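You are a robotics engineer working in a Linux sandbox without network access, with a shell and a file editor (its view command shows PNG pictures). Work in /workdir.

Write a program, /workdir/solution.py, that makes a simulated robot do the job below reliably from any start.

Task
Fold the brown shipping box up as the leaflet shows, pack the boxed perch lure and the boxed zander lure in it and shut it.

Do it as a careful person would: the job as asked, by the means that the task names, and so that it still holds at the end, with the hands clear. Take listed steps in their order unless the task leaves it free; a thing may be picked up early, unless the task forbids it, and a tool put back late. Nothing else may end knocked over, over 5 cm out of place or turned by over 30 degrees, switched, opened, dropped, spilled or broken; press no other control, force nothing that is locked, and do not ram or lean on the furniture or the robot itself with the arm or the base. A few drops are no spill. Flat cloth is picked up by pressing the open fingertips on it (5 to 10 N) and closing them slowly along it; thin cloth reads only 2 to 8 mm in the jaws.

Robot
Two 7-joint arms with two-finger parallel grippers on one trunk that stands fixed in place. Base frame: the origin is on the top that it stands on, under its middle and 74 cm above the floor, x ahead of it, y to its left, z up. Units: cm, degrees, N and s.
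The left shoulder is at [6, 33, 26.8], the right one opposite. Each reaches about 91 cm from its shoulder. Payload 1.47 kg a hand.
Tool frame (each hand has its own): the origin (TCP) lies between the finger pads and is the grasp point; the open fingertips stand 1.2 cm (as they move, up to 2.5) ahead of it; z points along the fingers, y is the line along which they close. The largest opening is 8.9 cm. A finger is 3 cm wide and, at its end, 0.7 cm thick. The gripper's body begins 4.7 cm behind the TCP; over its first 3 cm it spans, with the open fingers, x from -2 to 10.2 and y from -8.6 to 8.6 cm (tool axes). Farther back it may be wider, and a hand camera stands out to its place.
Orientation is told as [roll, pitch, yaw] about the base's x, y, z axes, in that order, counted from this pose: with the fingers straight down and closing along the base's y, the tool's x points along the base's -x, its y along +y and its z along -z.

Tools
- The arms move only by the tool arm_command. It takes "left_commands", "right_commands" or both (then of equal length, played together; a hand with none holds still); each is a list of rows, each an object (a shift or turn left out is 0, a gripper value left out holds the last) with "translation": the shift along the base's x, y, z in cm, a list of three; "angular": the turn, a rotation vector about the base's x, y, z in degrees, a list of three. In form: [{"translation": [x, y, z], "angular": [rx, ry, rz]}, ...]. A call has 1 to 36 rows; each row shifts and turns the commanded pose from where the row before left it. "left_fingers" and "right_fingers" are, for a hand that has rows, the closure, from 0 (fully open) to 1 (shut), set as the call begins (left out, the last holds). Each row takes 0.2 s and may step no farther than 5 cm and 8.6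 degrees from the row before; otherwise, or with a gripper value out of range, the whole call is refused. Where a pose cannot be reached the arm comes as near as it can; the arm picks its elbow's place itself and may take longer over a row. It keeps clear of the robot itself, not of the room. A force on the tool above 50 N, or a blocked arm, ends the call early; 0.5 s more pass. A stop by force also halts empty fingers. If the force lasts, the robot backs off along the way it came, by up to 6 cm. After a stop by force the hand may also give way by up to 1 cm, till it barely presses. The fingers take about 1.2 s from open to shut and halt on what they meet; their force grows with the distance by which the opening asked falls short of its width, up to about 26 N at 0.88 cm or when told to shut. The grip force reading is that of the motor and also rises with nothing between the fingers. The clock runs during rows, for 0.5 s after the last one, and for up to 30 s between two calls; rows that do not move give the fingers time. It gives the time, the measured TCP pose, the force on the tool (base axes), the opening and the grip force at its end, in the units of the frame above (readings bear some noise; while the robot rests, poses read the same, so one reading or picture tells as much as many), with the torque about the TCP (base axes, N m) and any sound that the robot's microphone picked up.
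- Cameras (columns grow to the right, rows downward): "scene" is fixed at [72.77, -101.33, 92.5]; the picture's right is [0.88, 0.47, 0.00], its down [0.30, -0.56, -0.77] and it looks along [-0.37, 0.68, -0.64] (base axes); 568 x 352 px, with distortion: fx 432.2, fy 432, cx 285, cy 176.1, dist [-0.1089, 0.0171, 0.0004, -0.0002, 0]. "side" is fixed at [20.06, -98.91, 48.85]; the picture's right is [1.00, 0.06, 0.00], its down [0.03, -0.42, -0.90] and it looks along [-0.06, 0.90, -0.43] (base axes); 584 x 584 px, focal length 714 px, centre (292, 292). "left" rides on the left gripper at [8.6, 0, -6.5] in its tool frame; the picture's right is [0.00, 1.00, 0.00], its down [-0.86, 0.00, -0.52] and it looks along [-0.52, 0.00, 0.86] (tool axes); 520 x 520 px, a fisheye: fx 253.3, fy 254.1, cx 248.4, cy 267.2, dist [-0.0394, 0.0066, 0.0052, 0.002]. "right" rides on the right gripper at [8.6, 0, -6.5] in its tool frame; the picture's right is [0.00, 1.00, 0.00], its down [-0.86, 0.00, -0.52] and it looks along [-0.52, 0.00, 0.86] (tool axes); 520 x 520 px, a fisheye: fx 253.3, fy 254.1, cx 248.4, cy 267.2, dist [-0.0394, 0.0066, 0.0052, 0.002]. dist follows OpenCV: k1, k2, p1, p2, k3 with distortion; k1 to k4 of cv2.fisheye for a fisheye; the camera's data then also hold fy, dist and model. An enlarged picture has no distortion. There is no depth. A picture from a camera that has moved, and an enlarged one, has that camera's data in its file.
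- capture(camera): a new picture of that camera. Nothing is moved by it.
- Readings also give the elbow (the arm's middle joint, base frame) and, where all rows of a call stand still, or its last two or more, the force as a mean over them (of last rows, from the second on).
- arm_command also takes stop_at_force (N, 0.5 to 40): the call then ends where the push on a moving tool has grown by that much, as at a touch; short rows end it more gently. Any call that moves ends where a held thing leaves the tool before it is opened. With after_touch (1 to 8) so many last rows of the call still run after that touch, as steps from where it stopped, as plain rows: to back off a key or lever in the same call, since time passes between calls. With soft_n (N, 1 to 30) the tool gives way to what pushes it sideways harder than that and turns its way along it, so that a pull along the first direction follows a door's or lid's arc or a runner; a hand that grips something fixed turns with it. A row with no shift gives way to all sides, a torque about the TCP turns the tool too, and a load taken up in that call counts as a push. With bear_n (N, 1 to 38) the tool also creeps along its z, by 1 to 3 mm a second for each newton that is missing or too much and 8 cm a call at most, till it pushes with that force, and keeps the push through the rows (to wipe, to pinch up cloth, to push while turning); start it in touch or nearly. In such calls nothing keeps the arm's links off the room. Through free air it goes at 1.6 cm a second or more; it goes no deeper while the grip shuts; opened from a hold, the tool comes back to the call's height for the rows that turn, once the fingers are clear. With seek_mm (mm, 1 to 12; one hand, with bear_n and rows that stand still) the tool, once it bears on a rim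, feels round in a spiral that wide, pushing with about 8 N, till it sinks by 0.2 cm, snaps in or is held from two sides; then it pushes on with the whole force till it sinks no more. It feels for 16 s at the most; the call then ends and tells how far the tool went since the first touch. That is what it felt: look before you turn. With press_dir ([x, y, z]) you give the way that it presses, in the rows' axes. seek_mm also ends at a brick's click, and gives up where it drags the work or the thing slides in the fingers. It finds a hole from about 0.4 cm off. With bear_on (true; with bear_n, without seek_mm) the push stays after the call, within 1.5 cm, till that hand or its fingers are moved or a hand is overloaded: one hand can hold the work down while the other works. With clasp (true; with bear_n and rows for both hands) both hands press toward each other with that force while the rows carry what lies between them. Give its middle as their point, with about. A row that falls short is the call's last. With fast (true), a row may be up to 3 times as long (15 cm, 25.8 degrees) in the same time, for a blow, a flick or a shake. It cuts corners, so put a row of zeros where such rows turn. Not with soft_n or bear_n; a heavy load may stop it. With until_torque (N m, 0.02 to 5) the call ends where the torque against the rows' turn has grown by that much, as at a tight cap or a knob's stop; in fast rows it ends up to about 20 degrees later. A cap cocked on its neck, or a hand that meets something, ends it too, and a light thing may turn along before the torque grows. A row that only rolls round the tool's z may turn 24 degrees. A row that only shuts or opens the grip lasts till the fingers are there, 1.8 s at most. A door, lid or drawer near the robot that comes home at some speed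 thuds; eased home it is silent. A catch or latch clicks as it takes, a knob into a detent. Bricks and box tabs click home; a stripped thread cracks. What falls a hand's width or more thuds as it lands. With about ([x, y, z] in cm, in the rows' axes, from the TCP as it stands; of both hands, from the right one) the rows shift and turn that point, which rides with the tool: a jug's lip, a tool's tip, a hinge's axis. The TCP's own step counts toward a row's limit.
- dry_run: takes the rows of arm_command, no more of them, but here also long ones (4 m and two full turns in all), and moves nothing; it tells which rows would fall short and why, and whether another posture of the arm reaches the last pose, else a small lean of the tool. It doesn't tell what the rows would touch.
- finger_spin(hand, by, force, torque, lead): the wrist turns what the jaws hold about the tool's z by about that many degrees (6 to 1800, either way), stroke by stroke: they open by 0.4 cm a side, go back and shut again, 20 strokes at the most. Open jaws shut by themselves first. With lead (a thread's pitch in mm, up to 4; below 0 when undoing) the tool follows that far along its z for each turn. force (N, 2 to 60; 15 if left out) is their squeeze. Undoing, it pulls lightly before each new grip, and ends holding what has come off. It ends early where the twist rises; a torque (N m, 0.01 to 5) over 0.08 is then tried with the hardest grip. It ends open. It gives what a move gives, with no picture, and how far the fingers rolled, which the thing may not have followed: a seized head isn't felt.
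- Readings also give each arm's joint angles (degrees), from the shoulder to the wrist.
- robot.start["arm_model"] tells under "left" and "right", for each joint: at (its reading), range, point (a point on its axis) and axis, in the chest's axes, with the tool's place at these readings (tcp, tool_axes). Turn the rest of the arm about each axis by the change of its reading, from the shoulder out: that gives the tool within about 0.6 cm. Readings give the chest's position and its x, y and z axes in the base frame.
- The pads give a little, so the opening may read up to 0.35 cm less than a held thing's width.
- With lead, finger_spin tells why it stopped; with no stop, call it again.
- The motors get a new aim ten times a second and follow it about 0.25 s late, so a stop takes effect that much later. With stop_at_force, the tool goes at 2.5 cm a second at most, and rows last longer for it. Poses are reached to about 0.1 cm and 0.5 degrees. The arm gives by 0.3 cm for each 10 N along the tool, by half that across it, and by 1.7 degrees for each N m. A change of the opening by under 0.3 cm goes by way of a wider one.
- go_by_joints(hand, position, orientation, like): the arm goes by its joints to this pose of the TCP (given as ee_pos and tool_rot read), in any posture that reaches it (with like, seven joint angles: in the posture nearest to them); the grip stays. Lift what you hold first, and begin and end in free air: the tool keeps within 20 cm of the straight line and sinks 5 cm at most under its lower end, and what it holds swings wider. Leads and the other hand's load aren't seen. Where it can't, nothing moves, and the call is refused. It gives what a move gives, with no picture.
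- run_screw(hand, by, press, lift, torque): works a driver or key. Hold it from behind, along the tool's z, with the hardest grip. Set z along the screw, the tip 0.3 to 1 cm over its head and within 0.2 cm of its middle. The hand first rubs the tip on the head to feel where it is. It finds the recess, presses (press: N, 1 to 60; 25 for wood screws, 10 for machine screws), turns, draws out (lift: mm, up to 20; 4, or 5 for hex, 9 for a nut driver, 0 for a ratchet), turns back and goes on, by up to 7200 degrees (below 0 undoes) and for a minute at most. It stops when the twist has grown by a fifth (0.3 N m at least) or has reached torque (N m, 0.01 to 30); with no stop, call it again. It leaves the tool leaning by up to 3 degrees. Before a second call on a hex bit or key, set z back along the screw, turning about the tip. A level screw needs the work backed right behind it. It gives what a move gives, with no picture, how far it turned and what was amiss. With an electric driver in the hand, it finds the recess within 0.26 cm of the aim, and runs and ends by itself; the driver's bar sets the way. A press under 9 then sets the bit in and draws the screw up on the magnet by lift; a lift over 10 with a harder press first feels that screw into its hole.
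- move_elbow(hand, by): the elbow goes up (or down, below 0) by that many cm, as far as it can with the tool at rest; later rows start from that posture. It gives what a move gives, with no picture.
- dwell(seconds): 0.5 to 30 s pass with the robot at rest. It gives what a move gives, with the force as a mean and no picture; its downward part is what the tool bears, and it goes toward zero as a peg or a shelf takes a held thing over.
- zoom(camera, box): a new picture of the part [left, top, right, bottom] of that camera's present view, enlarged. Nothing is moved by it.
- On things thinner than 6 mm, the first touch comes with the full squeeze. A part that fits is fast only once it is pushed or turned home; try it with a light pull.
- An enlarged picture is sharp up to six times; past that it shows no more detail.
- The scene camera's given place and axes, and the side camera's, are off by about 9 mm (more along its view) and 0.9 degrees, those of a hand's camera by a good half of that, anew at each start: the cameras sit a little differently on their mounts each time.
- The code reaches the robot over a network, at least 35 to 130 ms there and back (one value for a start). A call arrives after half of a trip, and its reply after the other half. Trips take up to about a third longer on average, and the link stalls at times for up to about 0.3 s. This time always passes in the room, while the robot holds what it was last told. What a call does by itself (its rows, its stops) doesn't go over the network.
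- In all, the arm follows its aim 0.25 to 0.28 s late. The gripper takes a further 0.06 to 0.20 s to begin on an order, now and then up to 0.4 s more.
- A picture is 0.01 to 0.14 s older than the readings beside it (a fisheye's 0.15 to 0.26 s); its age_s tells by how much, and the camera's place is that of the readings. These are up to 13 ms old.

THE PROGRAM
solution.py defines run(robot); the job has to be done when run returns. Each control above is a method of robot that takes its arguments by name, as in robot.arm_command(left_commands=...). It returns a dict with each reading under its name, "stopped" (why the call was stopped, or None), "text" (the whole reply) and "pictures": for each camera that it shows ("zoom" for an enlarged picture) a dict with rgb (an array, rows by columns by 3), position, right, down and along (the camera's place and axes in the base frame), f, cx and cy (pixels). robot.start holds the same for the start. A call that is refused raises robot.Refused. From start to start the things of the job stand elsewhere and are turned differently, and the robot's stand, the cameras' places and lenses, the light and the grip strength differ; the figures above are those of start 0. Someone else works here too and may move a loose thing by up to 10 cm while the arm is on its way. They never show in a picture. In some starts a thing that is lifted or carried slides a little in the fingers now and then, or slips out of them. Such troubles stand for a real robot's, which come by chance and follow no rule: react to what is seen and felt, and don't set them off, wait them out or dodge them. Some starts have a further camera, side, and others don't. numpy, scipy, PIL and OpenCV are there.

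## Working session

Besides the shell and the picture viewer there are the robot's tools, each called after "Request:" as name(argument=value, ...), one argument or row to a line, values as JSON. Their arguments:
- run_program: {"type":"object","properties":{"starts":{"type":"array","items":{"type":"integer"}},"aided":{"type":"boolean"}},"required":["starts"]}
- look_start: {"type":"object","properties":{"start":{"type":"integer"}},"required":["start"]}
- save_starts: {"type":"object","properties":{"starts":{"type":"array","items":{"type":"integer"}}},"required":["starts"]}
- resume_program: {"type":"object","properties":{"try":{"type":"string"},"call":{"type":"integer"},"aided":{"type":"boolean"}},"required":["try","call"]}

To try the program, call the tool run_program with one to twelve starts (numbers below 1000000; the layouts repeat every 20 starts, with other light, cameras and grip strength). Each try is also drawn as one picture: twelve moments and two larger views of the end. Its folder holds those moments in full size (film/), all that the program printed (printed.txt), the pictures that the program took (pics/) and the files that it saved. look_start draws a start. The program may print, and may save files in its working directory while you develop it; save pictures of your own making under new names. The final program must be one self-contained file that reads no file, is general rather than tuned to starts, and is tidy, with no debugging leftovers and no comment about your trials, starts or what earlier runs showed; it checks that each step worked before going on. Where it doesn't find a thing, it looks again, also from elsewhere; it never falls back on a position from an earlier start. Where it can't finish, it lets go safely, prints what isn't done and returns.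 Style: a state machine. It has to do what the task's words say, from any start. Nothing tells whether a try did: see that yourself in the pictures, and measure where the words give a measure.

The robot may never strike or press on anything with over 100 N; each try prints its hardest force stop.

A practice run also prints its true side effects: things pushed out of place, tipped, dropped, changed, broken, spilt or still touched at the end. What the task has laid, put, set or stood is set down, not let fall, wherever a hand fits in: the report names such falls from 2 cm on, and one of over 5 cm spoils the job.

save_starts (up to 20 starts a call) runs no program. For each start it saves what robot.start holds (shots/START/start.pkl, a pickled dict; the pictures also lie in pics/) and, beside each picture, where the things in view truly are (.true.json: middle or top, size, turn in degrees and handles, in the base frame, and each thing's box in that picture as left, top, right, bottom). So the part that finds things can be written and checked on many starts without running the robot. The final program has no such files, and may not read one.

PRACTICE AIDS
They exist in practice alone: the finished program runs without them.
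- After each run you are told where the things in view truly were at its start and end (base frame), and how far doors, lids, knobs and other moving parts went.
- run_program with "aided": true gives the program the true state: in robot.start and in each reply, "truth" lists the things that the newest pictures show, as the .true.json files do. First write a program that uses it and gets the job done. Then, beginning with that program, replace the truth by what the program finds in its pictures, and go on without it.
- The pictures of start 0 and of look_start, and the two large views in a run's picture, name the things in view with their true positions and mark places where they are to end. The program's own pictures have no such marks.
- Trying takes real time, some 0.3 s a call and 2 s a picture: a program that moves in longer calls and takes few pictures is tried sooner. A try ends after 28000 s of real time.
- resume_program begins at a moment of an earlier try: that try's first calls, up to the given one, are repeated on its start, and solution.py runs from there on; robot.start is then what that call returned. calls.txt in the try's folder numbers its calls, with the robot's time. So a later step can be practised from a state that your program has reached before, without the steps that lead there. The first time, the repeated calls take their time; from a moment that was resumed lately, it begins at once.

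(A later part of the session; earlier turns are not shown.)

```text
truly, parts that move: brown shipping box inner wall turns from 90 (shut) to 0 (open) degrees: -0 at the start, -0 to -0 on the way, 0 at the end; brown shipping box wall top turns from 90 (shut) to 0 (open) degrees: -0 at the start, -0 to -0 on the way, 0 at the end; brown shipping box right front ear turns from 90 (shut) to 0 (open) degrees: -0 at the start, -0 to -0 on the way, 0 at the end; brown shipping box front wall turns from 90 (shut) to 0 (open) degrees: -0 at the start, -0 to -0 on the way, 0 at the end; brown shipping box right side turns from 90 (shut) to 0 (open) degrees: -0 at the start, -0 to 0.2 on the way, 0.2 at the end; brown shipping box left front ear turns from 90 (shut) to 0 (open) degrees: -0 at the start, -0 to -0 on the way, 0 at the end; brown shipping box left side turns from 90 (shut) to 0 (open) degrees: -0 at the start, -0 to 0.2 on the way, 0.2 at the end; brown shipping box right back ear turns from 90 (shut) to 0 (open) degrees: 0 at the start, 0 to 0.2 on the way, 0.2 at the end
29 Setback: the left hand cannot go there.
35 Setback: the left hand cannot go there.
40 Setback: the left hand cannot go there.
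91 Setback: the left hand cannot go there.
97 Setback: the left hand cannot go there.
102 Setback: the left hand cannot go there.
107 Setback: the left hand cannot go there.
112 Setback: the left hand cannot go there.
117 Setback: the left hand cannot go there.
117 Cannot go on: dev limit.
125 Not done: pack the perch lure; pack the zander lure.

start 29: the program ran to its end; ended at 146 s after 100 calls; force stops 0; side effects: none; picture: runs/056_start29/film.png
truly, at the start (base frame, cm): brown shipping box middle [31.9, -8.4, 0.2], turned 126.0 degrees; boxed perch lure middle [30.4, 17.0, 1.9], turned 18.0 degrees; brown shipping box inside top [31.8, -8.5, 0.3], turned 126.0 degrees; boxed zander lure middle [27.8, 25.2, 1.9], turned 18.0 degrees; brown shipping box left front ear middle [46.8, -13.0, 0.2], turned to -0.0 degrees (shut 90.0, open 0.0); brown shipping box left side middle [39.3, -18.5, 0.2], turned to -0.0 degrees (shut 90.0, open 0.0); brown shipping box front wall middle [39.8, -2.6, 0.2], turned to -0.0 degrees (shut 90.0, open 0.0); brown shipping box wall top middle [42.5, -0.6, 0.2], turned to -0.0 degrees (shut 90.0, open 0.0); brown shipping box inner wall middle [45.2, 1.3, 0.2], turned to -0.0 degrees (shut 90.0, open 0.0); order board middle [28.0, 24.5, 0.6], turned 18.0 degrees; boxed roach lure middle [25.1, 33.4, 1.9], turned 18.0 degrees; brown shipping box left back ear middle [31.8, -23.9, 0.2], turned to 0.0 degrees (shut 90.0, open 0.0); brown shipping box back wall middle [24.1, -14.1, 0.2], turned to -0.0 degrees (shut 90.0, open 0.0); brown shipping box right front ear middle [32.1, 7.1, 0.2], turned to -0.0 degrees (shut 90.0, open 0.0); brown shipping box right side middle [24.6, 1.7, 0.2], turned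 to -0.0 degrees (shut 90.0, open 0.0); brown shipping box left lid wing middle [23.0, -28.8, 0.2], turned to 0.0 degrees (shut 90.0, open 0.0)
truly, at the end (base frame, cm): brown shipping box middle [31.9, -8.4, 0.2], turned 126.0 degrees; boxed perch lure middle [33.5, -6.9, 1.3], turned -54.0 degrees; brown shipping box inside top [31.8, -8.5, 0.3], turned 126.0 degrees; boxed zander lure middle [29.6, -10.1, 1.3], turned 126.0 degrees; brown shipping box back wall middle [24.1, -14.1, 0.2], turned to 0.0 degrees (shut 90.0, open 0.0); brown shipping box left side middle [39.3, -18.5, 0.2], turned to 0.0 degrees (shut 90.0, open 0.0); brown shipping box front wall middle [39.8, -2.6, 0.2], turned to -0.0 degrees (shut 90.0, open 0.0); brown shipping box right side middle [24.6, 1.7, 0.2], turned to 0.0 degrees (shut 90.0, open 0.0); brown shipping box left back ear middle [31.8, -23.9, 0.2], turned to 0.0 degrees (shut 90.0, open 0.0); brown shipping box right back ear middle [17.1, -3.8, 0.2], turned to 0.0 degrees (shut 90.0, open 0.0); brown shipping box lid middle [16.7, -19.6, 0.2], turned to -0.0 degrees (shut 90.0, open 0.0); brown shipping box wall top middle [42.5, -0.6, 0.2], turned to -0.0 degrees (shut 90.0, open 0.0); brown shipping box left front ear middle [46.8, -13.0, 0.2], turned to -0.0 degrees (shut 90.0, open 0.0); brown shipping box right front ear middle [32.1, 7.1, 0.2], turned to -0.0 degrees (shut 90.0, open 0.0); brown shipping box left lid wing middle [23.0, -28.8, 0.2], turned to 0.0 degrees (shut 90.0, open 0.0); brown shipping box right lid wing middle [9.8, -10.8, 0.2], turned to 0.0 degrees (shut 90.0, open 0.0)
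truly, parts that move: brown shipping box left front ear turns from 90 (shut) to 0 (open) degrees: -0 at the start, -0 to -0 on the way, -0 at the end; brown shipping box left side turns from 90 (shut) to 0 (open) degrees: -0 at the start, -0 to -0 on the way, 0 at the end; brown shipping box front wall turns from 90 (shut) to 0 (open) degrees: -0 at the start, -0 to -0 on the way, -0 at the end; brown shipping box wall top turns from 90 (shut) to 0 (open) degrees: -0 at the start, -0 to -0 on the way, -0 at the end; brown shipping box inner wall turns from 90 (shut) to 0 (open) degrees: -0 at the start, -0 to -0 on the way, -0 at the end; brown shipping box left back ear turns from 90 (shut) to 0 (open) degrees: 0 at the start, 0 to 0 on the way, 0 at the end; brown shipping box back wall turns from 90 (shut) to 0 (open) degrees: -0 at the start, -0 to -0 on the way, 0 at the end; brown shipping box right front ear turns from 90 (shut) to 0 (open) degrees: -0 at the start, -0 to -0 on the way, -0 at the end
64 Setback: the left hand cannot go there.
70 Setback: the left hand cannot go there.
75 Setback: the left hand cannot go there.
97 The box is folded, packed and shut.

start 30: the program ran to its end; ended at 338 s after 202 calls; force stops 0; side effects: none; picture: runs/056_start30/film.png
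truly, at the start (base frame, cm): brown shipping box middle [8.3, 15.3, 0.2], turned 92.0 degrees; boxed perch lure middle [17.6, 53.5, 1.9], turned 84.0 degrees; brown shipping box inside top [8.1, 15.3, 0.3], turned 92.0 degrees; boxed zander lure middle [9.0, 54.3, 1.9], turned 84.0 degrees; boxed roach lure middle [0.5, 55.2, 1.9], turned 84.0 degrees; order board middle [9.8, 54.3, 0.6], turned 84.0 degrees; brown shipping box inner wall middle [24.7, 15.8, 0.2], turned to -0.0 degrees (shut 90.0, open 0.0); brown shipping box wall top middle [21.4, 15.7, 0.2], turned to -0.0 degrees (shut 90.0, open 0.0); brown shipping box left front ear middle [17.9, 3.1, 0.2], turned to -0.0 degrees (shut 90.0, open 0.0); brown shipping box front wall middle [18.0, 15.6, 0.2], turned to -0.0 degrees (shut 90.0, open 0.0)
truly, at the end (base frame, cm): brown shipping box middle [21.6, -0.7, 0.2], turned 82.0 degrees; boxed perch lure middle [17.3, 53.5, 1.9], turned 84.0 degrees; brown shipping box inside top [21.5, -0.7, 0.3], turned 82.0 degrees; boxed zander lure middle [9.0, 54.3, 1.9], turned 84.0 degrees; order board middle [9.8, 54.3, 0.6], turned 84.0 degrees; boxed roach lure middle [0.5, 55.2, 1.9], turned 84.0 degrees; brown shipping box left front ear middle [29.0, -14.4, 0.2], turned to 0.1 degrees (shut 90.0, open 0.0); brown shipping box left side middle [19.8, -13.0, 0.2], turned to 0.2 degrees (shut 90.0, open 0.0); brown shipping box inner wall middle [37.9, -3.1, 0.2], turned to 0.0 degrees (shut 90.0, open 0.0); brown shipping box wall top middle [34.6, -2.6, 0.2], turned to 0.3 degrees (shut 90.0, open 0.0); brown shipping box front wall middle [31.2, -2.1, 0.2], turned to 0.0 degrees (shut 90.0, open 0.0); brown shipping box left back ear middle [10.6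, -11.7, 0.2], turned to 0.2 degrees (shut 90.0, open 0.0); brown shipping box right back ear middle [14.3, 13.0, 0.2], turned to 0.2 degrees (shut 90.0, open 0.0)
truly, parts that move: brown shipping box inner wall turns from 90 (shut) to 0 (open) degrees: -0 at the start, -0 to -0 on the way, 0 at the end; brown shipping box wall top turns from 90 (shut) to 0 (open) degrees: -0 at the start, -0 to 0.3 on the way, 0.3 at the end; brown shipping box left front ear turns from 90 (shut) to 0 (open) degrees: -0 at the start, -0 to 0.1 on the way, 0.1 at the end; brown shipping box front wall turns from 90 (shut) to 0 (open) degrees: -0 at the start, -0 to -0 on the way, 0 at the end; brown shipping box right front ear turns from 90 (shut) to 0 (open) degrees: -0 at the start, -0 to 0.1 on the way, 0.1 at the end; brown shipping box right side turns from 90 (shut) to 0 (open) degrees: -0 at the start, -0 to 0.1 on the way, 0.1 at the end; brown shipping box left side turns from 90 (shut) to 0 (open) degrees: -0 at the start, -0 to 0.2 on the way, 0.2 at the end; brown shipping box back wall turns from 90 (shut) to 0 (open) degrees: -0 at the start, -0 to -0 on the way, -0 at the end
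60 Setback: the left hand cannot go there.
66 Setback: the left hand cannot go there.
71 Setback: the left hand cannot go there.
76 Setback: the left hand cannot go there.
81 Setback: the left hand cannot go there.
129 Setback: the left hand cannot go there.
134 Setback: the left hand cannot go there.
185 Setback: the left hand cannot go there.
191 Setback: the left hand cannot go there.
191 Cannot go on: dev limit.
199 Not done: pack the perch lure; pack the zander lure.

start 33: the program ran to its end; ended at 58 s after 45 calls; force stops 0; side effects: none; picture: runs/056_start33/film.png
truly, at the start (base frame, cm): brown shipping box middle [12.2, -18.0, 0.2], turned 14.0 degrees; boxed perch lure middle [16.0, -50.7, 1.9], turned 101.0 degrees; brown shipping box inside top [12.1, -17.8, 0.3], turned 14.0 degrees; boxed zander lure middle [7.6, -52.4, 1.9], turned 101.0 degrees; shipping box leaflet middle [51.2, -25.3, 13.3], turned -91.0 degrees; boxed roach lure middle [-0.9, -54.0, 1.9], turned 101.0 degrees; brown shipping box right back ear middle [22.0, -6.1, 0.2], turned to 0.0 degrees (shut 90.0, open 0.0); brown shipping box right side middle [24.3, -15.1, 0.2], turned to -0.0 degrees (shut 90.0, open 0.0); order board middle [8.3, -52.2, 0.6], turned 101.0 degrees; brown shipping box right lid wing middle [18.4, 3.3, 0.2], turned to 0.0 degrees (shut 90.0, open 0.0); brown shipping box right front ear middle [26.4, -24.1, 0.2], turned to -0.0 degrees (shut 90.0, open 0.0); brown shipping box back wall middle [9.8, -8.6, 0.2], turned to -0.0 degrees (shut 90.0, open 0.0); brown shipping box lid middle [7.7, 0.4, 0.2], turned to -0.0 degrees (shut 90.0, open 0.0); brown shipping box front wall middle [14.5, -27.5, 0.2], turned to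 -0.0 degrees (shut 90.0, open 0.0); brown shipping box inner wall middle [16.1, -34.0, 0.2], turned to 0.0 degrees (shut 90.0, open 0.0)
truly, at the end (base frame, cm): brown shipping box middle [12.2, -18.0, 0.2], turned 14.0 degrees; boxed perch lure middle [16.0, -50.7, 1.9], turned 101.0 degrees; brown shipping box inside top [12.1, -17.8, 0.3], turned 14.0 degrees; boxed zander lure middle [7.6, -52.4, 1.9], turned 101.0 degrees; shipping box leaflet middle [51.2, -25.3, 13.3], turned -91.0 degrees; brown shipping box right side middle [24.3, -15.1, 0.2], turned to -0.0 degrees (shut 90.0, open 0.0); brown shipping box right front ear middle [26.4, -24.1, 0.2], turned to -0.0 degrees (shut 90.0, open 0.0); brown shipping box right back ear middle [22.0, -6.1, 0.2], turned to 0.0 degrees (shut 90.0, open 0.0); brown shipping box right lid wing middle [18.4, 3.3, 0.2], turned to 0.0 degrees (shut 90.0, open 0.0); brown shipping box front wall middle [14.5, -27.5, 0.2], turned to -0.0 degrees (shut 90.0, open 0.0); brown shipping box wall top middle [15.3, -30.8, 0.2], turned to 0.0 degrees (shut 90.0, open 0.0); brown shipping box back wall middle [9.8, -8.6, 0.2], turned to -0.0 degrees (shut 90.0, open 0.0); brown shipping box inner wall middle [16.1, -34.0, 0.2], turned to 0.0 degrees (shut 90.0, open 0.0); brown shipping box lid flap middle [5.6, 8.9, 0.2], turned to -0.0 degrees (shut 90.0, open 0.0); brown shipping box lid middle [7.7, 0.4, 0.2], turned to -0.0 degrees (shut 90.0, open 0.0); brown shipping box left side middle [0.0, -21.0, 0.2], turned to -0.0 degrees (shut 90.0, open 0.0)
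truly, parts that move: brown shipping box right back ear turns from 90 (shut) to 0 (open) degrees: 0 at the start, 0 to 0 on the way, 0 at the end; brown shipping box right side turns from 90 (shut) to 0 (open) degrees: -0 at the start, -0 to -0 on the way, -0 at the end; brown shipping box right lid wing turns from 90 (shut) to 0 (open) degrees: 0 at the start, 0 to 0 on the way, 0 at the end; brown shipping box right front ear turns from 90 (shut) to 0 (open) degrees: -0 at the start, -0 to -0 on the way, -0 at the end; brown shipping box back wall turns from 90 (shut) to 0 (open) degrees: -0 at the start, -0 to -0 on the way, -0 at the end; brown shipping box lid turns from 90 (shut) to 0 (open) degrees: -0 at the start, -0 to -0 on the way, -0 at the end; brown shipping box front wall turns from 90 (shut) to 0 (open) degrees: -0 at the start, -0 to -0 on the way, -0 at the end; brown shipping box inner wall turns from 90 (shut) to 0 (open) degrees: 0 at the start, 0 to 0 on the way, 0 at the end
10 Setback: no hand can be brought to look there.
14 Setback: no hand can be brought to look there.
18 Setback: no hand can be brought to look there.
22 Setback: no hand can be brought to look there.
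26 Setback: no hand can be brought to look there.
30 Setback: no hand can be brought to look there.
34 Setback: no hand can be brought to look there.
38 Setback: no hand can be brought to look there.
42 Cannot go on: dev limit.
42 Not done: pack the perch lure; pack the zander lure.

start 34: the program ran to its end; ended at 68 s after 36 calls; force stops 0; side effects: none; picture: runs/056_start34/film.png
truly, at the start (base frame, cm): brown shipping box middle [18.2, 15.4, 0.2], turned 146.0 degrees; boxed perch lure middle [-0.3, 49.3, 1.9], turned -89.0 degrees; brown shipping box inside top [18.1, 15.2, 0.3], turned 146.0 degrees; boxed zander lure middle [8.3, 49.5, 1.9], turned -89.0 degrees; order board middle [7.5, 49.5, 0.6], turned -89.0 degrees; boxed roach lure middle [16.9, 49.7, 1.9], turned -89.0 degrees; brown shipping box left side middle [28.5, 8.4, 0.2], turned to -0.0 degrees (shut 90.0, open 0.0); brown shipping box left front ear middle [33.7, 16.1, 0.2], turned to -0.0 degrees (shut 90.0, open 0.0); brown shipping box left back ear middle [23.3, 0.8, 0.2], turned to 0.0 degrees (shut 90.0, open 0.0); brown shipping box front wall middle [23.6, 23.5, 0.2], turned to -0.0 degrees (shut 90.0, open 0.0); brown shipping box wall top middle [25.5, 26.3, 0.2], turned to 0.0 degrees (shut 90.0, open 0.0); brown shipping box left lid wing middle [16.7, -6.8, 0.2], turned to 0.0 degrees (shut 90.0, open 0.0); brown shipping box inner wall middle [27.3, 29.0, 0.2], turned to 0.0 degrees (shut 90.0, open 0.0); brown shipping box back wall middle [12.7, 7.3, 0.2], turned to -0.0 degrees (shut 90.0, open 0.0)
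truly, at the end (base frame, cm): brown shipping box middle [18.2, 15.4, 0.2], turned 146.0 degrees; boxed perch lure middle [-0.3, 49.3, 1.9], turned -89.0 degrees; brown shipping box inside top [18.1, 15.2, 0.3], turned 146.0 degrees; boxed zander lure middle [8.3, 49.5, 1.9], turned -89.0 degrees; brown shipping box left front ear middle [33.7, 16.1, 0.2], turned to -0.0 degrees (shut 90.0, open 0.0); brown shipping box left side middle [28.5, 8.4, 0.2], turned to -0.0 degrees (shut 90.0, open 0.0); brown shipping box front wall middle [23.6, 23.5, 0.2], turned to -0.0 degrees (shut 90.0, open 0.0); brown shipping box wall top middle [25.5, 26.3, 0.2], turned to 0.0 degrees (shut 90.0, open 0.0); brown shipping box inner wall middle [27.3, 29.0, 0.2], turned to 0.0 degrees (shut 90.0, open 0.0); brown shipping box left back ear middle [23.3, 0.8, 0.2], turned to 0.0 degrees (shut 90.0, open 0.0); brown shipping box left lid wing middle [16.7, -6.8, 0.2], turned to 0.0 degrees (shut 90.0, open 0.0); brown shipping box back wall middle [12.7, 7.3, 0.2], turned to -0.0 degrees (shut 90.0, open 0.0); brown shipping box right front ear middle [13.0, 30.0, 0.2], turned to -0.0 degrees (shut 90.0, open 0.0); brown shipping box right side middle [7.8, 22.3, 0.2], turned to -0.0 degrees (shut 90.0, open 0.0); brown shipping box lid middle [7.6, -0.3, 0.2], turned to -0.0 degrees (shut 90.0, open 0.0); brown shipping box right back ear middle [2.7, 14.7, 0.2], turned to 0.0 degrees (shut 90.0, open 0.0)
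truly, parts that move: brown shipping box left side turns from 90 (shut) to 0 (open) degrees: -0 at the start, -0 to -0 on the way, -0 at the end; brown shipping box left front ear turns from 90 (shut) to 0 (open) degrees: -0 at the start, -0 to -0 on the way, -0 at the end; brown shipping box left back ear turns from 90 (shut) to 0 (open) degrees: 0 at the start, 0 to 0 on the way, 0 at the end; brown shipping box front wall turns from 90 (shut) to 0 (open) degrees: -0 at the start, -0 to -0 on the way, -0 at the end; brown shipping box wall top turns from 90 (shut) to 0 (open) degrees: 0 at the start, 0 to 0 on the way, 0 at the end; brown shipping box left lid wing turns from 90 (shut) to 0 (open) degrees: 0 at the start, 0 to 0 on the way, 0 at the end; brown shipping box inner wall turns from 90 (shut) to 0 (open) degrees: 0 at the start, 0 to 0 on the way, 0 at the end; brown shipping box back wall turns from 90 (shut) to 0 (open) degrees: -0 at the start, -0 to -0 on the way, -0 at the end
10 Setback: the blank and the board were not both found.
21 Setback: the blank and the board were not both found.
32 Setback: the blank and the board were not both found.
33 Cannot go on: too many tries to survey the table.
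33 Not done: pack the perch lure; pack the zander lure.

start 36: the program ran to its end; ended at 58 s after 45 calls; force stops 0; side effects: none; picture: runs/056_start36/film.png
truly, at the start (base frame, cm): brown shipping box middle [16.7, -14.1, 0.2], turned -20.0 degrees; boxed perch lure middle [8.6, -69.3, 1.9], turned -14.0 degrees; brown shipping box inside top [16.7, -14.0, 0.3], turned -20.0 degrees; boxed zander lure middle [10.6, -61.0, 1.9], turned -14.0 degrees; shipping box leaflet middle [51.6, -13.6, 13.3], turned -86.0 degrees; brown shipping box right lid wing middle [33.9, 0.1, 0.2], turned to 0.0 degrees (shut 90.0, open 0.0); order board middle [10.5, -61.7, 0.6], turned -14.0 degrees; boxed roach lure middle [12.7, -52.6, 1.9], turned -14.0 degrees; brown shipping box right back ear middle [31.6, -9.8, 0.2], turned to 0.0 degrees (shut 90.0, open 0.0); brown shipping box lid middle [23.3, 3.6, 0.2], turned to -0.0 degrees (shut 90.0, open 0.0); brown shipping box lid flap middle [26.3, 11.8, 0.2], turned to -0.0 degrees (shut 90.0, open 0.0); brown shipping box right side middle [28.4, -18.4, 0.2], turned to -0.0 degrees (shut 90.0, open 0.0); brown shipping box back wall middle [20.1, -5.0, 0.2], turned to -0.0 degrees (shut 90.0, open 0.0); brown shipping box right front ear middle [25.1, -27.1, 0.2], turned to -0.0 degrees (shut 90.0, open 0.0); brown shipping box left lid wing middle [12.9, 7.8, 0.2], turned to 0.0 degrees (shut 90.0, open 0.0); brown shipping box inner wall middle [11.0, -29.5, 0.2], turned to 0.0 degrees (shut 90.0, open 0.0)
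truly, at the end (base frame, cm): brown shipping box middle [16.7, -14.1, 0.2], turned -20.0 degrees; boxed perch lure middle [8.6, -69.3, 1.9], turned -14.0 degrees; brown shipping box inside top [16.7, -14.0, 0.3], turned -20.0 degrees; boxed zander lure middle [10.6, -61.0, 1.9], turned -14.0 degrees; shipping box leaflet middle [51.6, -13.6, 13.3], turned -86.0 degrees; brown shipping box right side middle [28.4, -18.4, 0.2], turned to -0.0 degrees (shut 90.0, open 0.0); brown shipping box right back ear middle [31.6, -9.8, 0.2], turned to 0.0 degrees (shut 90.0, open 0.0); brown shipping box lid flap middle [26.3, 11.8, 0.2], turned to -0.0 degrees (shut 90.0, open 0.0); brown shipping box right front ear middle [25.1, -27.1, 0.2], turned to -0.0 degrees (shut 90.0, open 0.0); brown shipping box lid middle [23.3, 3.6, 0.2], turned to -0.0 degrees (shut 90.0, open 0.0); brown shipping box back wall middle [20.1, -5.0, 0.2], turned to -0.0 degrees (shut 90.0, open 0.0); brown shipping box right lid wing middle [33.9, 0.1, 0.2], turned to 0.0 degrees (shut 90.0, open 0.0); brown shipping box front wall middle [13.3, -23.2, 0.2], turned to -0.0 degrees (shut 90.0, open 0.0); brown shipping box left lid wing middle [12.9, 7.8, 0.2], turned to 0.0 degrees (shut 90.0, open 0.0); brown shipping box wall top middle [12.1, -26.4, 0.2], turned to 0.0 degrees (shut 90.0, open 0.0); brown shipping box inner wall middle [11.0, -29.5, 0.2], turned to 0.0 degrees (shut 90.0, open 0.0)
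truly, parts that move: brown shipping box right lid wing turns from 90 (shut) to 0 (open) degrees: 0 at the start, 0 to 0 on the way, 0 at the end; brown shipping box right back ear turns from 90 (shut) to 0 (open) degrees: 0 at the start, 0 to 0 on the way, 0 at the end; brown shipping box lid turns from 90 (shut) to 0 (open) degrees: -0 at the start, -0 to -0 on the way, -0 at the end; brown shipping box lid flap turns from 90 (shut) to 0 (open) degrees: -0 at the start, -0 to -0 on the way, -0 at the end; brown shipping box right side turns from 90 (shut) to 0 (open) degrees: -0 at the start, -0 to -0 on the way, -0 at the end; brown shipping box back wall turns from 90 (shut) to 0 (open) degrees: -0 at the start, -0 to -0 on the way, -0 at the end; brown shipping box right front ear turns from 90 (shut) to 0 (open) degrees: -0 at the start, -0 to -0 on the way, -0 at the end; brown shipping box left lid wing turns from 90 (shut) to 0 (open) degrees: 0 at the start, 0 to 0 on the way, 0 at the end
10 Setback: no hand can be brought to look there.
14 Setback: no hand can be brought to look there.
18 Setback: no hand can be brought to look there.
22 Setback: no hand can be brought to look there.
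26 Setback: no hand can be brought to look there.
30 Setback: no hand can be brought to look there.
34 Setback: no hand can be brought to look there.
38 Setback: no hand can be brought to look there.
42 Cannot go on: dev limit.
42 Not done: pack the perch lure; pack the zander lure.

start 38: the program ran to its end; ended at 205 s after 104 calls; force stops 0; side effects: order perch is still touched; picture: runs/056_start38/film.png
truly, at the start (base frame, cm): brown shipping box middle [3.8, 13.5, 0.2], turned 173.0 degrees; boxed perch lure middle [11.0, 49.7, 1.9], turned 27.0 degrees; brown shipping box inside top [3.8, 13.4, 0.3], turned 173.0 degrees; boxed zander lure middle [7.1, 57.4, 1.9], turned 27.0 degrees; boxed roach lure middle [3.2, 65.0, 1.9], turned 27.0 degrees; order board middle [7.5, 56.6, 0.6], turned 27.0 degrees; brown shipping box left back ear middle [15.1, 2.9, 0.2], turned to 0.0 degrees (shut 90.0, open 0.0)
truly, at the end (base frame, cm): brown shipping box middle [21.3, 9.3, 0.2], turned 163.0 degrees; boxed perch lure middle [15.5, 43.1, 8.6], turned 26.0 degrees; brown shipping box inside top [21.3, 9.2, 0.3], turned 163.0 degrees; boxed zander lure middle [7.1, 57.4, 1.9], turned 27.0 degrees; order board middle [7.5, 56.6, 0.6], turned 27.0 degrees; brown shipping box inner wall middle [26.0, 25.1, 0.2], turned to 0.0 degrees (shut 90.0, open 0.0); brown shipping box right front ear middle [12.0, 21.8, 0.2], turned to 0.0 degrees (shut 90.0, open 0.0); boxed roach lure middle [3.2, 65.0, 1.9], turned 27.0 degrees; brown shipping box wall top middle [25.1, 21.9, 0.2], turned to 0.0 degrees (shut 90.0, open 0.0); brown shipping box front wall middle [24.1, 18.7, 0.2], turned to 0.0 degrees (shut 90.0, open 0.0);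 brown shipping box right side middle [9.4, 12.9, 0.2], turned to 0.1 degrees (shut 90.0, open 0.0); brown shipping box left lid wing middle [26.5, -12.3, 0.2], turned to 0.2 degrees (shut 90.0, open 0.0); brown shipping box left front ear middle [35.9, 14.7, 0.2], turned to 0.1 degrees (shut 90.0, open 0.0); brown shipping box lid flap middle [13.4, -17.2, 0.2], turned to 0.0 degrees (shut 90.0, open 0.0); brown shipping box left back ear middle [30.6, -3.1, 0.2], turned to 0.1 degrees (shut 90.0, open 0.0); brown shipping box lid middle [15.9, -8.8, 0.2], turned to -0.0 degrees (shut 90.0, open 0.0)
truly, parts that move: brown shipping box left back ear turns from 90 (shut) to 0 (open) degrees: 0 at the start, 0 to 0.1 on the way, 0.1 at the end; brown shipping box left front ear turns from 90 (shut) to 0 (open) degrees: -0 at the start, -0 to 0.1 on the way, 0.1 at the end; brown shipping box left side turns from 90 (shut) to 0 (open) degrees: -0 at the start, -0 to 0.4 on the way, 0.4 at the end; brown shipping box front wall turns from 90 (shut) to 0 (open) degrees: -0 at the start, -0 to -0 on the way, 0 at the end; brown shipping box wall top turns from 90 (shut) to 0 (open) degrees: 0 at the start, 0 to 0 on the way, 0 at the end; brown shipping box inner wall turns from 90 (shut) to 0 (open) degrees: 0 at the start, 0 to 0 on the way, 0 at the end; brown shipping box left lid wing turns from 90 (shut) to 0 (open) degrees: 0 at the start, 0 to 0.2 on the way, 0.2 at the end; brown shipping box back wall turns from 90 (shut) to 0 (open) degrees: -0 at the start, -0 to -0 on the way, 0 at the end
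61 Setback: the left hand cannot go there.
67 Setback: the left hand cannot go there.
72 Setback: the left hand cannot go there.
77 Setback: the left hand cannot go there.
82 Setback: the left hand cannot go there.
87 Setback: the left hand cannot go there.
91 Setback: no free way was found for the arms.
95 Setback: no free way was found for the arms.
99 Setback: no free way was found for the arms.
99 Cannot go on: dev limit.
101 The hands could not be cleared: the left hand cannot go there.
101 Not done: pack the perch lure; pack the zander lure.
```

```bash
cd /workdir; cat tmp/dA.txt; cut -c1-330 runs/056_start20/log.txt | sed -n 1,75p
```

```text
5 cpu 93s robot 388s calls 145 pics 45 rs:l! SLIDE:l(18,3,46) SLIDE:l!(30,15,96) ls:r lbei:r SLIDE:l!(30,15,166) lfei:l SLIDE:l!(30,0,146) rfei:l! <<Cannot go on: there is no place for the box where the arms can do the next step.>> <<Not done: fold the right back ear in; fold the front wall; crease the right wing; crease the left wing; crease the flap; raise the back wall; pack the perch lure; pack the zander lure; shut the lid.>> 
     {}
16 cpu 10s robot 14s calls 4 pics 4 <<Cannot go on: there is no place for the box where the arms can do the next step.>> <<Not done: raise the right side; raise the left side; fold the right front ear in; fold the right back ear in; fold the left front ear in; fold the left back ear in; fold the front wall; crease the right wing; crease the left wing; crease the flap; raise the back wall; pack the perch lure; pack the zander lure; shut the lid.>> 
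     {}
13 cpu 135s robot 449s calls 166 pics 53 DRAG:l(18,-6,14) DRAG:l(24,6,14) rs:l SLIDE:l!(33,15,84) ls:r SLIDE:l(30,15,164) lfei:l SLIDE:l!(39,9,114) rfei:l SLIDE:l(39,21,94) lbei:r! <<Cannot go on: there is no place for the box where the arms can do the next step.>> <<Not done: fold the right back ear in; fold the front wall; crease the right wing; crease the left wing; crease the flap; raise the back wall; pack the perch lure; pack the zander lure; shut the lid.>> 
     {}
  1     4 go_  l* tip[33.  19.  30.2] F[-0.5  0.3  0.3] o8.9 q[ -4 -38  22 133  14  83  12] dq2  
  2     8 go_  r* tip[ 33.  -19.   30.2] F[ 0.4 -0.2  0.7] o8.9 q[ -4 -38  22 133  14  83  13] dq2  
  3     9 dwe   
  5     9 look1 [ 17.8 -16.6 180. ]  
  6    13 go_  l* tip[30.5 15.2 30.1] F[-0.1 -0.5 -1.3] o8.9 q[  -8  -21   22  122   25  100 -143] dq3  
  7    17 go_  r* tip[ 30.5 -15.2  30.1] F[-0.3  1.1  0.5] o8.9 q[  -7  -21   22  122   25  100 -143] dq3  
  8    18 dwe   
 10    18 look2 [ 17.8 -16.6 180. ]  
 11    30 go_  l* tip[25.1 30.9 22.1] F[-0.6  0.5  0.7] o8.9 q[-41 -74  30 158  29  93  41] dq2  
 12    35 go_  r* tip[ 30.  -33.   53.2] F[ 0.8 -0.6  0.1] o8.9 q[-47 -33  21  87  13 123  42] dq1  
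 13    36 dwe   
 15    36 look3 [ 17.8 -16.6 180. ]  p[24.7, 21.2, 1.9]1 z[24.5, 29.7, 1.9]1
 15    36 track perch moved [ 0.3 -7.6 -0. ] error [0.1 0.2 0.2] 0.6 quality 0.92 91 
 15    36 PLAY drag_blank   left .. at [ 17.7 -16.6 179.9] score 7.3 cpu 15
 16    45 arm  l* tip[ -7.4 -47.6  20.9] F[-0.6 -0.3  0.8] o0.0  
 17    47 go_  l* tip[ -7.5 -40.4  17.7] F[0.2 1.  0.5] o0.0 q[ -4 -46  20 155  17  80  22] dq0  
 18    50 go_  l* tip[  2.  -10.3  12.3] F[0.1 0.2 0.1] o0.0 q[ 73  -6   4 138   0  48 -14] dq3  
 20    51 dwe   
 22    51 look4 [ 17.8 -16.6 180. ]  
 22    51 track box moved [ 0.1  0.1 -0.1] error [-0.1  0.1 -0.3] -0.0 quality 0.96 234 
 23    52 arm  l* tip[  2.  -10.3  12.3] F[0.7 0.  0. ] o0.0  
 24    57 arm stop_at_force=6  l* tip[  1.9 -10.3   1.2] F[-0.6 -0.5  0.1] o0.0  
 25    60 arm stop_at_force=2  l* tip[  2.  -10.3   0.3] F[0.5 1.1 0.4] o0.0  (touch)
 26    62 arm bear_n=8  l* tip[  2.  -10.3   0.3] F[ 2.1 -2.8  8.2] o0.0  
 27    67 arm bear_n=8  l* tip[-11.4  -8.5   0.3] F[ 3.1 -1.4  6.6] o0.0  
 28    69 arm  l* tip[-11.4  -8.5  16.1] F[-0.5  0.4 -1. ] o0.0  
 29    70 dwe   
 31    70 look5 [ 26.2 -18.3 173. ]  
 31    70 track box moved [-0.8 -0.3 -7.2] error [-0.  -0.  -0.3] -0.0 quality 0.97 291 
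 31    70 PLAY pick_case pack the perch lure [] left !. at [24.8 21.4  1.2] score 4.9 cpu 18
 32    74 go_  l* tip[ 16.9 -30.8  12. ] F[1.1 0.5 0.8] o0.0 q[ 66  12 -13 120 -22  36 -32] dq2  
 33    76 go_  l* tip[ 22.4 -19.    2.9] F[ 0.5 -0.1  0.1] o0.0 q[ 94  31 -65 137 -70 -15 -38] dq5  
 34    78 go_  l* tip[0.1 0.  9.4] F[-0.2 -0.9  0.2] o0.0 q[ 119   51 -116  152 -130  -66  -33] dq0  
 35    80 arm  l* tip[ 0. -0. 10.] F[ 0.1 -1.   0.9] o6.8  
 37    82 dwe   
 39    82 look6 [ 26.2 -18.3 173. ]  p[24.7, 21.2, 1.9]1 z[24.5, 29.7, 1.9]1
 39    82 track perch moved [-0.1 -0.3 -0.4] error [-0.  -0.1 -0.3] 0.4 quality 0.89 90 
 40    83 arm  l* tip[-0.1 -0.1  9.7] F[-0.5  0.4  0.7] o6.8  
 41    87 arm stop_at_force=6  l* tip[-0.1 -0.1  0.8] F[-0.2 -0.5 -0.5] o6.8  
 42    90 arm  l* tip[-0.1 -0.2  0.4] F[ 0.1 -0.  -0.5] o4.8  
 43    91 arm  l* tip[-0.1 -0.2  5.4] F[ 0.3 -0.5 -0.6] o4.8  
 43    91 PLAY put_case pack the perch lure [0] left .. at [ 26.2 -18.3 172.7] score 7.2 cpu 20
 44    94 go_  l* tip[-17.4 -26.7  12.3] F[-0.   0.1  0.5] o4.8 q[ 100   27  -85  132 -105  -31  -62] dq2  
 45    94 go_by_joints REFUSED it found no way there; nothing moved position=[26.4, -16.1, 11.9] orientation=[0.0, 0.0, -7.3] like=[67.4, 18.9, 0.0, 111.4, -0.0, 49.7, -119.9]
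 45    94 Setback: the left hand cannot go there.
 46    95 dwe   
 47    96 arm  l* tip[-17.4 -26.7  15. ] F[-0.6 -1.2 -0.3] o4.8  
 48    98 dwe   
 50    98 look7 [ 26.2 -18.3 173. ]  p[46.9, 6.0, 15.1]-21 z[24.5, 29.7, 1.9]1
 50    98 track box moved [ 0.   0.1 -0. ] error [-0.   0.1 -0.4] -0.0 quality 0.97 255 
 50    98 PLAY put_case pack the perch lure [0] left .. at [ 26.2 -18.2 172.6] score 5.5 cpu 22
 51    98 go_by_joints REFUSED it found no way there; nothing moved position=[52.5, -9.4, 21.0] orientation=[-5.6, -50.0, -5.4] like=[101.0, 25.8, -62.1, 119.7, -47.4, 7.4, -92.5]
 51    98 Setback: the left hand cannot go there.
 52   100 dwe   
 53   102 dwe   
 55   102 look8 [ 26.2 -18.3 173. ]  p[46.9, 6.0, 15.1]-21 z[24.5, 29.7, 1.9]1
 55   102 track box moved [ 0. -0.  0.] error [-0.   0.1 -0.4] -0.0 quality 0.97 254 
 55   102 PLAY put_case pack the perch lure [1] left .. at [ 26.2 -18.2 172.6] score 7.2 cpu 23
 56   102 go_by_joints REFUSED it found no way there; nothing moved position=[26.5, -16.1, 11.9] orientation=[0.0, 0.0, 172.6] like=[67.4, 18.8, -0.0, 111.5, 0.0, 49.7, 60.0]
 56   102 Setback: the left hand cannot go there.
 57   105 dwe   
 58   106 dwe   
 60   106 look9 [ 26.2 -18.3 173. ]  p[46.9, 6.0, 15.1]-21 z[24.5, 29.7, 1.9]1
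 60   106 track box moved [-0.  0. -0.] error [-0.   0.1 -0.4] -0.0 quality 0.97 254 
 60   106 PLAY put_case pack the perch lure [1] left .. at [ 26.2 -18.2 172.6] score 5.3 cpu 25
 61   106 go_by_joints REFUSED it found no way there; nothing moved position=[52.5, -9.4, 21.0] orientation=[-50.1, 3.6, 80.3] like=[101.0, 25.8, -62.1, 119.7, -47.4, 7.4, -2.5]
 61   106 Setback: the left hand cannot go there.
 62   109 dwe   
 63   110 dwe   
 65   110 look10 [ 26.2 -18.3 173. ]  p[46.9, 6.0, 15.1]-21 z[24.5, 29.7, 1.9]1
 65   110 track box moved [-0.  0. -0.] error [-0.   0.1 -0.4] -0.0 quality 0.97 253 
 65   110 PLAY put_case pack the perch lure [0] left .. at [ 26.2 -18.2 172.6] score 4.6 cpu 27
 66   110 go_by_joints REFUSED it found no way there; nothing moved position=[53.1, -8.8, 32.3] orientation=[-38.4, -38.2, 18.7] like=[11.0, 3.7, 27.9, 119.7, -47.4, 7.4, -92.6]
 66   110 Setback: the left hand cannot go there.
 67   113 dwe   
```

```bash
cd /workdir; grep -h "REFUSED\|dry_run" runs/056_*/log.txt | cut -c10-420 | sed 's/[0-9.-]\+/N/g' | cut -c1-260 | sort | uniq -c | sort -rn | head
```

```text
     46  go_by_joints REFUSED it found no way there; nothing moved position=[N, N, N] orientation=[N, N, N] like=[N, N, N, N, N, N, N]
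      2  dry_run left hand would fall short: row N (row N: the arm would meet the robot's body; short by N cm and N degrees; another posture of the arm reaches the last pose)
```

```bash
cd /workdir; for s in 22 23 27 29 30 38; do echo "== $s"; grep  "REFUSED\|dry_run\|go_ .*o4\.\|PLAY p\|Setback: [sn]" runs/056_start$s/log.txt | sed 's/go_by_joints REFUSED it found no way there; nothing moved/REF/; s/F\[[^]]*\]//' | cut -c1-170 | head -24; done
```

```text
== 22
 31    71 PLAY pick_case pack the perch lure [] left !. at [18.6 31.3 90.6] score 4.1 cpu 15
 37    86 dry_run left hand would fall short: row 3 (row 3: the arm would meet the robot's body; short by 2.6 cm and 0.0 degrees; another posture of the arm reaches the l
 48   106 PLAY pick_case pack the perch lure [] left !. at [18.6 31.3 90.1] score 5.2 cpu 17
 52   114 dry_run left hand would fall short: row 3 (row 3: the arm would meet the robot's body; short by 2.3 cm and 0.0 degrees; another posture of the arm reaches the l
 76   158 Setback: stopped in row 3 (right hand): the force on the tool passed its limit at 50 N (the readings are from after the stop); the commanded pose is now the mea
119   240 PLAY pick_case pack the perch lure [] left !. at [18.9 31.4 90.6] score 4.3 cpu 41
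141   278 REF position=[18.2, 25.7, 22.7] orientation=[0.0, 0.0, -98.5] like=[162.7, 43.1, -155.0, 149.9, -162.2, -71.3, -102.9]
152   293 PLAY pick_case pack the perch lure [] left !. at [19.  31.2 90.1] score 3.4 cpu 47
178   328 PLAY pick_case pack the perch lure [] left !. at [18.4 31.3 91.8] score 4.4 cpu 50
197   355 PLAY pick_case pack the perch lure [] left !. at [ 18.8  31.1 -90. ] score 4.3 cpu 53
== 23
 15    31 PLAY pick_case pack the perch lure [] left !. at [ 26.9  35.7 163.6] score 3.2 cpu 8
 29    59 PLAY put_case pack the perch lure [0] left .. at [ 23.5 -15.1 160. ] score 6.3 cpu 10
 30    59 REF position=[52.7, 5.9, 23.3] orientation=[-2.6, -47.4, -14.5] like=[-8.9, -4.3, 32.6, 135.8, -75.2, 2.6, -96.9]
 35    64 PLAY put_case pack the perch lure [1] left .. at [ 23.4 -15.1 159.9] score 6.1 cpu 12
 36    64 REF position=[53.5, 4.4, 31.5] orientation=[-56.7, 4.6, 68.2] like=[-4.3, -9.4, 25.1, 132.9, -76.1, -6.0, -7.5]
 41    70 go_  l* tip[ 14.1 -49.2  11.1]  o4.8 q[ -78  -26   54  149 -152  -51  -62] dq2  
 69   124 PLAY pick_case pack the perch lure [] left !. at [ 27.4  35.5 163.1] score 4.8 cpu 20
 80   143 PLAY put_case pack the perch lure [0] left .. at [ 29.9 -12.5 158.3] score 7.9 cpu 21
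 81   143 REF position=[56.1, 13.1, 15.8] orientation=[23.7, -38.9, -28.5] like=[-84.0, -19.8, 102.6, 135.0, -66.8, 3.3, -108.0]
 86   148 PLAY put_case pack the perch lure [0] left .. at [ 29.8 -12.5 158.3] score 7.7 cpu 22
 87   148 REF position=[55.6, 7.7, 31.9] orientation=[-0.9, -57.3, -19.8] like=[-8.8, -9.2, 25.5, 132.3, -75.8, -6.0, -102.8]
 91   152 PLAY put_case pack the perch lure [0] left .. at [ 29.8 -12.5 158.3] score 7.4 cpu 24
 92   152 REF position=[57.2, 9.1, 32.3] orientation=[-9.5, -56.4, -9.8] like=[11.0, -7.0, 4.7, 132.1, -68.0, -5.3, -108.4]
 96   156 PLAY put_case pack the perch lure [1] left .. at [ 29.8 -12.5 158.3] score 7.7 cpu 26
 97   156 REF position=[57.8, 10.8, 20.0] orientation=[-47.1, -18.6, 72.7] like=[-79.0, -24.8, 94.7, 132.1, -68.0, -5.3, -18.4]
101   160 PLAY put_case pack the perch lure [1] left .. at [ 29.8 -12.5 158.3] score 7.6 cpu 27
102   160 REF position=[55.7, 7.7, 31.9] orientation=[-57.3, 0.5, 69.4] like=[-8.8, -9.2, 25.5, 132.3, -75.8, -6.0, -12.8]
106   164 PLAY put_case pack the perch lure [1] left .. at [ 29.8 -12.6 158.3] score 7.3 cpu 29
107   164 REF position=[57.2, 9.1, 32.3] orientation=[-56.8, 5.2, 72.3] like=[11.0, -7.0, 4.7, 132.1, -68.0, -5.3, -18.4]
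112   170 go_  l* tip[ 20.3 -43.9  10.9]  o4.8 q[ -80  -28   56  149 -151  -51  -64] dq0  
== 27
 15    35 PLAY pick_case pack the perch lure [] left !. at [19.  26.5 88.4] score 3.5 cpu 11
 28    60 PLAY put_case pack the perch lure [0] left .. at [20.6 -6.2 73.6] score 5.1 cpu 13
 29    60 REF position=[39.0, -0.0, 15.9] orientation=[8.7, 42.0, 173.9] like=[-22.0, -17.4, 64.1, 147.9, -73.6, 2.9, 109.7]
 34    65 PLAY put_case pack the perch lure [1] left .. at [20.6 -6.  73.7] score 7.6 cpu 14
 35    65 REF position=[35.6, -5.7, 26.2] orientation=[-46.0, 26.2, 66.9] like=[29.4, -16.1, 11.5, 145.1, -82.7, -6.6, 25.9]
 39    70 PLAY put_case pack the perch lure [1] left .. at [20.6 -6.  73.7] score 4.8 cpu 16
 40    70 REF position=[39.0, -3.8, 21.3] orientation=[-48.2, 10.5, 70.9] like=[-20.2, -22.8, 60.6, 144.9, -74.5, -5.8, 19.7]
 45    76 go_  l* tip[30.6 10.5 10.9]  o4.8 q[  -9  -30   24  160 -164  -49   90] dq3  
 78   145 PLAY pick_case pack the perch lure [] left !. at [19.3 26.5 87.2] score 4.6 cpu 27
 90   166 PLAY put_case pack the perch lure [0] left .. at [ 31.6 -14.7  71.2] score 7.9 cpu 28
 91   166 REF position=[45.3, -4.7, 21.1] orientation=[21.8, 41.3, -178.9] like=[24.4, -0.0, 14.3, 133.7, -81.4, 6.1, 110.3]
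 96   171 PLAY put_case pack the perch lure [0] left .. at [ 31.6 -14.6  71.3] score 7.7 cpu 29
 97   171 REF position=[47.3, -6.2, 30.2] orientation=[36.9, 44.0, -170.8] like=[37.8, -4.4, -2.6, 130.1, -75.2, -2.3, 105.3]
101   176 PLAY put_case pack the perch lure [0] left .. at [ 31.6 -14.6  71.3] score 7.6 cpu 31
102   176 REF position=[48.2, -5.3, 23.2] orientation=[-7.8, 56.2, 155.2] like=[-52.2, -30.2, 87.4, 130.1, -75.2, -2.3, 105.3]
106   180 PLAY put_case pack the perch lure [1] left .. at [ 31.6 -14.6  71.3] score 7.6 cpu 32
107   180 REF position=[45.2, -7.3, 30.3] orientation=[-52.2, 23.0, 67.4] like=[25.5, -5.7, 11.3, 130.3, -82.6, -2.9, 20.2]
111   184 PLAY put_case pack the perch lure [1] left .. at [ 31.6 -14.6  71.3] score 7.4 cpu 34
112   184 REF position=[47.3, -6.2, 30.2] orientation=[-50.3, 25.6, 71.7] like=[37.8, -4.4, -2.6, 130.1, -75.2, -2.3, 15.3]
116   188 PLAY put_case pack the perch lure [1] left .. at [ 31.6 -14.6  71.3] score 7.4 cpu 35
117   188 REF position=[48.2, -5.3, 23.2] orientation=[-56.4, -4.4, 71.7] like=[-52.2, -30.2, 87.4, 130.1, -75.2, -2.3, 15.3]
118   191 go_  l* tip[34.7 25.  10.8]  o4.8 q[ -10  -30   25  160 -164  -49   89] dq4  
== 29
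 15    34 PLAY pick_case pack the perch lure [] left .. at [30.4 17.4 18.2] score 7.6 cpu 9
 26    51 PLAY put_case pack the perch lure [1] left .. at [ 32.   -8.4 126.1] score 8.2 cpu 9
 27    54 go_  l* tip[-0.1 -2.2  9.6]  o4.8 q[ 53  12   2 122  -1  47   2] dq2  
 51    84 PLAY pick_case pack the zander lure [] left !. at [27.7 25.2 18.2] score 5.1 cpu 13
 63   103 PLAY put_case pack the zander lure [1] left .. at [ 31.9  -8.4 126.1] score 7.5 cpu 14
 64   103 REF position=[48.7, -1.0, 31.9] orientation=[13.4, 56.2, 168.7] like=[-7.5, -15.1, 37.2, 136.5, -64.2, -4.1, 81.4]
 69   109 PLAY put_case pack the zander lure [1] left .. at [ 31.9  -8.4 126.1] score 6.2 cpu 15
 70   109 REF position=[53.5, 2.6, 17.3] orientation=[-18.6, 46.3, 145.8] like=[-73.2, -32.0, 98.0, 133.1, -60.5, -10.3, 77.7]
 74   113 PLAY put_case pack the zander lure [1] left .. at [ 31.9  -8.4 126. ] score 5.8 cpu 17
 75   113 REF position=[50.9, 0.6, 41.3] orientation=[37.8, 60.6, -171.7] like=[16.8, -15.4, 7.9, 133.1, -60.5, -10.3, 77.7]
 79   117 PLAY put_case pack the zander lure [0] left !. at [ 31.9  -8.4 126. ] score 4.9 cpu 19
 80   123 go_  l* tip[0.  2.7 9.5]  o4.8 q[ -95  -46  138   81 -148  -66  -16] dq7  
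== 30
 46   104 PLAY pick_case pack the perch lure [] left !. at [17.2 53.7 84.3] score 4.3 cpu 27
 59   129 PLAY put_case pack the perch lure [0] left .. at [23.6 -1.4 81.1] score 6.4 cpu 28
 60   129 REF position=[56.2, 39.6, 20.1] orientation=[40.9, 31.6, -89.4] like=[-86.1, -29.4, 73.8, 146.0, -54.2, -7.4, 132.8]
 65   134 PLAY put_case pack the perch lure [0] left .. at [23.7 -1.3 81.5] score 5.1 cpu 29
 66   134 REF position=[59.0, 41.3, 26.3] orientation=[49.0, 38.3, -85.9] like=[-88.5, -36.7, 71.6, 142.1, -51.5, -11.3, 129.8]
 70   137 PLAY put_case pack the perch lure [1] left .. at [23.7 -1.3 81.5] score 7.2 cpu 31
 71   137 REF position=[56.8, 34.8, 36.3] orientation=[-40.1, 55.6, 145.4] like=[-47.6, -27.0, 31.2, 142.8, -67.0, -14.3, 51.6]
 75   141 PLAY put_case pack the perch lure [1] left .. at [23.7 -1.3 81.5] score 5.9 cpu 32
 76   141 REF position=[58.5, 38.9, 25.9] orientation=[-43.5, 39.9, 149.0] like=[-83.7, -31.1, 67.2, 142.6, -58.8, -13.5, 45.3]
 80   144 PLAY put_case pack the perch lure [1] left .. at [23.7 -1.3 81.5] score 4.6 cpu 33
 81   144 REF position=[59.0, 41.3, 26.3] orientation=[-50.3, 36.3, 148.6] like=[-88.6, -36.7, 71.6, 142.1, -51.5, -11.3, 39.8]
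 86   150 go_  l* tip[53.5 14.5 11.1]  o4.8 q[-157  -48   68  148 -130  -66  140] dq2  
116   203 PLAY pick_case pack the perch lure [] left !. at [17.2 53.7 84.8] score 5.1 cpu 42
127   221 PLAY put_case pack the perch lure [0] left .. at [23.9 -2.8 80.8] score 6.1 cpu 43
128   223 go_  l* tip[ 49.3 -13.   15.6]  o4.8 q[  16   -2  -66  147 -107  -40  143] dq3  
129   223 REF position=[57.4, 23.7, 22.7] orientation=[42.7, 1.5, -93.4] like=[-2.1, -6.7, 7.4, 142.4, -45.5, 2.4, 136.5]
133   225 PLAY put_case pack the perch lure [1] left .. at [23.9 -2.8 81. ] score 6.0 cpu 44
134   225 REF position=[57.4, 23.7, 22.6] orientation=[-2.3, 42.6, 175.2] like=[-4.0, -6.7, 9.2, 142.4, -45.4, 2.5, 46.4]
139   232 go_  l* tip[51.4  2.2  9.5]  o4.8 q[  26   22  -94  146 -125  -56  142] dq3  
140   233 go_  l* tip[54.9 15.4 11.1]  o4.8 q[  28   39 -112  146 -137  -59  149] dq3  
172   294 PLAY pick_case pack the perch lure [] left !. at [17.3 53.5 84.2] score 5.1 cpu 54
183   312 PLAY put_case pack the perch lure [0] left .. at [21.5 -0.6 81.7] score 6.3 cpu 55
184   315 go_  l* tip[ 54.5 -12.9   7.5]  o4.8 q[  26   19  -76  139 -112  -36  152] dq1  
185   315 REF position=[56.0, 23.0, 14.3] orientation=[33.0, 1.2, -91.6] like=[14.5, 2.7, -7.7, 141.4, -48.2, 4.7, 142.0]
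== 38
 50   106 PLAY pick_case pack the perch lure [] left !. at [10.8 49.9 27.1] score 4.9 cpu 22
 60   123 PLAY put_case pack the perch lure [0] left .. at [ 21.3   9.3 163.1] score 5.3 cpu 23
 61   123 REF position=[46.0, 41.2, 17.6] orientation=[27.7, -37.3, -1.9] like=[-45.1, -27.1, 33.4, 160.3, -69.7, 6.6, -114.2]
 66   128 PLAY put_case pack the perch lure [0] left .. at [ 21.3   9.3 163.1] score 5.0 cpu 24
 67   128 REF position=[48.8, 36.9, 24.0] orientation=[20.7, -48.3, -6.0] like=[-35.8, -30.2, 22.0, 157.7, -76.3, -3.6, -110.0]
 71   132 PLAY put_case pack the perch lure [1] left .. at [ 21.2   9.3 163.1] score 5.6 cpu 25
 72   132 REF position=[49.5, 40.9, 26.0] orientation=[-52.4, -24.0, 107.2] like=[-49.7, -35.9, 36.6, 156.7, -64.0, 1.1, -29.7]
 76   136 PLAY put_case pack the perch lure [1] left .. at [ 21.3   9.3 163.1] score 5.2 cpu 27
 77   136 REF position=[49.4, 38.6, 24.6] orientation=[-50.8, -18.5, 102.8] like=[-43.6, -32.4, 30.4, 157.3, -69.7, -1.7, -25.2]
 81   140 PLAY put_case pack the perch lure [0] left .. at [ 21.3   9.3 163.1] score 4.9 cpu 28
 82   140 REF position=[48.2, 35.8, 24.1] orientation=[14.9, -49.6, -3.6] like=[-26.9, -29.4, 12.2, 157.9, -83.6, -4.2, -104.5]
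 86   144 PLAY put_case pack the perch lure [1] left .. at [ 21.2   9.3 163.1] score 4.9 cpu 30
 87   144 REF position=[48.8, 36.9, 24.0] orientation=[-50.2, -13.6, 99.7] like=[-35.8, -30.2, 22.0, 157.7, -76.3, -3.6, -20.0]
 91   147 PLAY put_case pack the perch lure [0] left .. at [ 21.2   9.3 163.1] score 4.9 cpu 31
 91   147 Setback: no free way was found for the arms.
 95   166 PLAY put_case pack the perch lure [0] left .. at [ 21.2   9.3 163.1] score 4.9 cpu 47
 95   166 Setback: no free way was found for the arms.
 99   184 PLAY put_case pack the perch lure [0] left .. at [ 21.2   9.3 163.1] score 4.9 cpu 63
 99   184 Setback: no free way was found for the arms.
100   203 go_  l* tip[ 15.4 -30.6   8.6]  o4.8 q[ -40    2  -46  152 -159  -53  -75] dq10  
101   203 REF position=[10.9, 49.8, 13.2] orientation=[0.0, 0.0, 27.0] like=[44.8, 32.3, -136.4, 156.1, -152.1, -52.0, -87.5]
```

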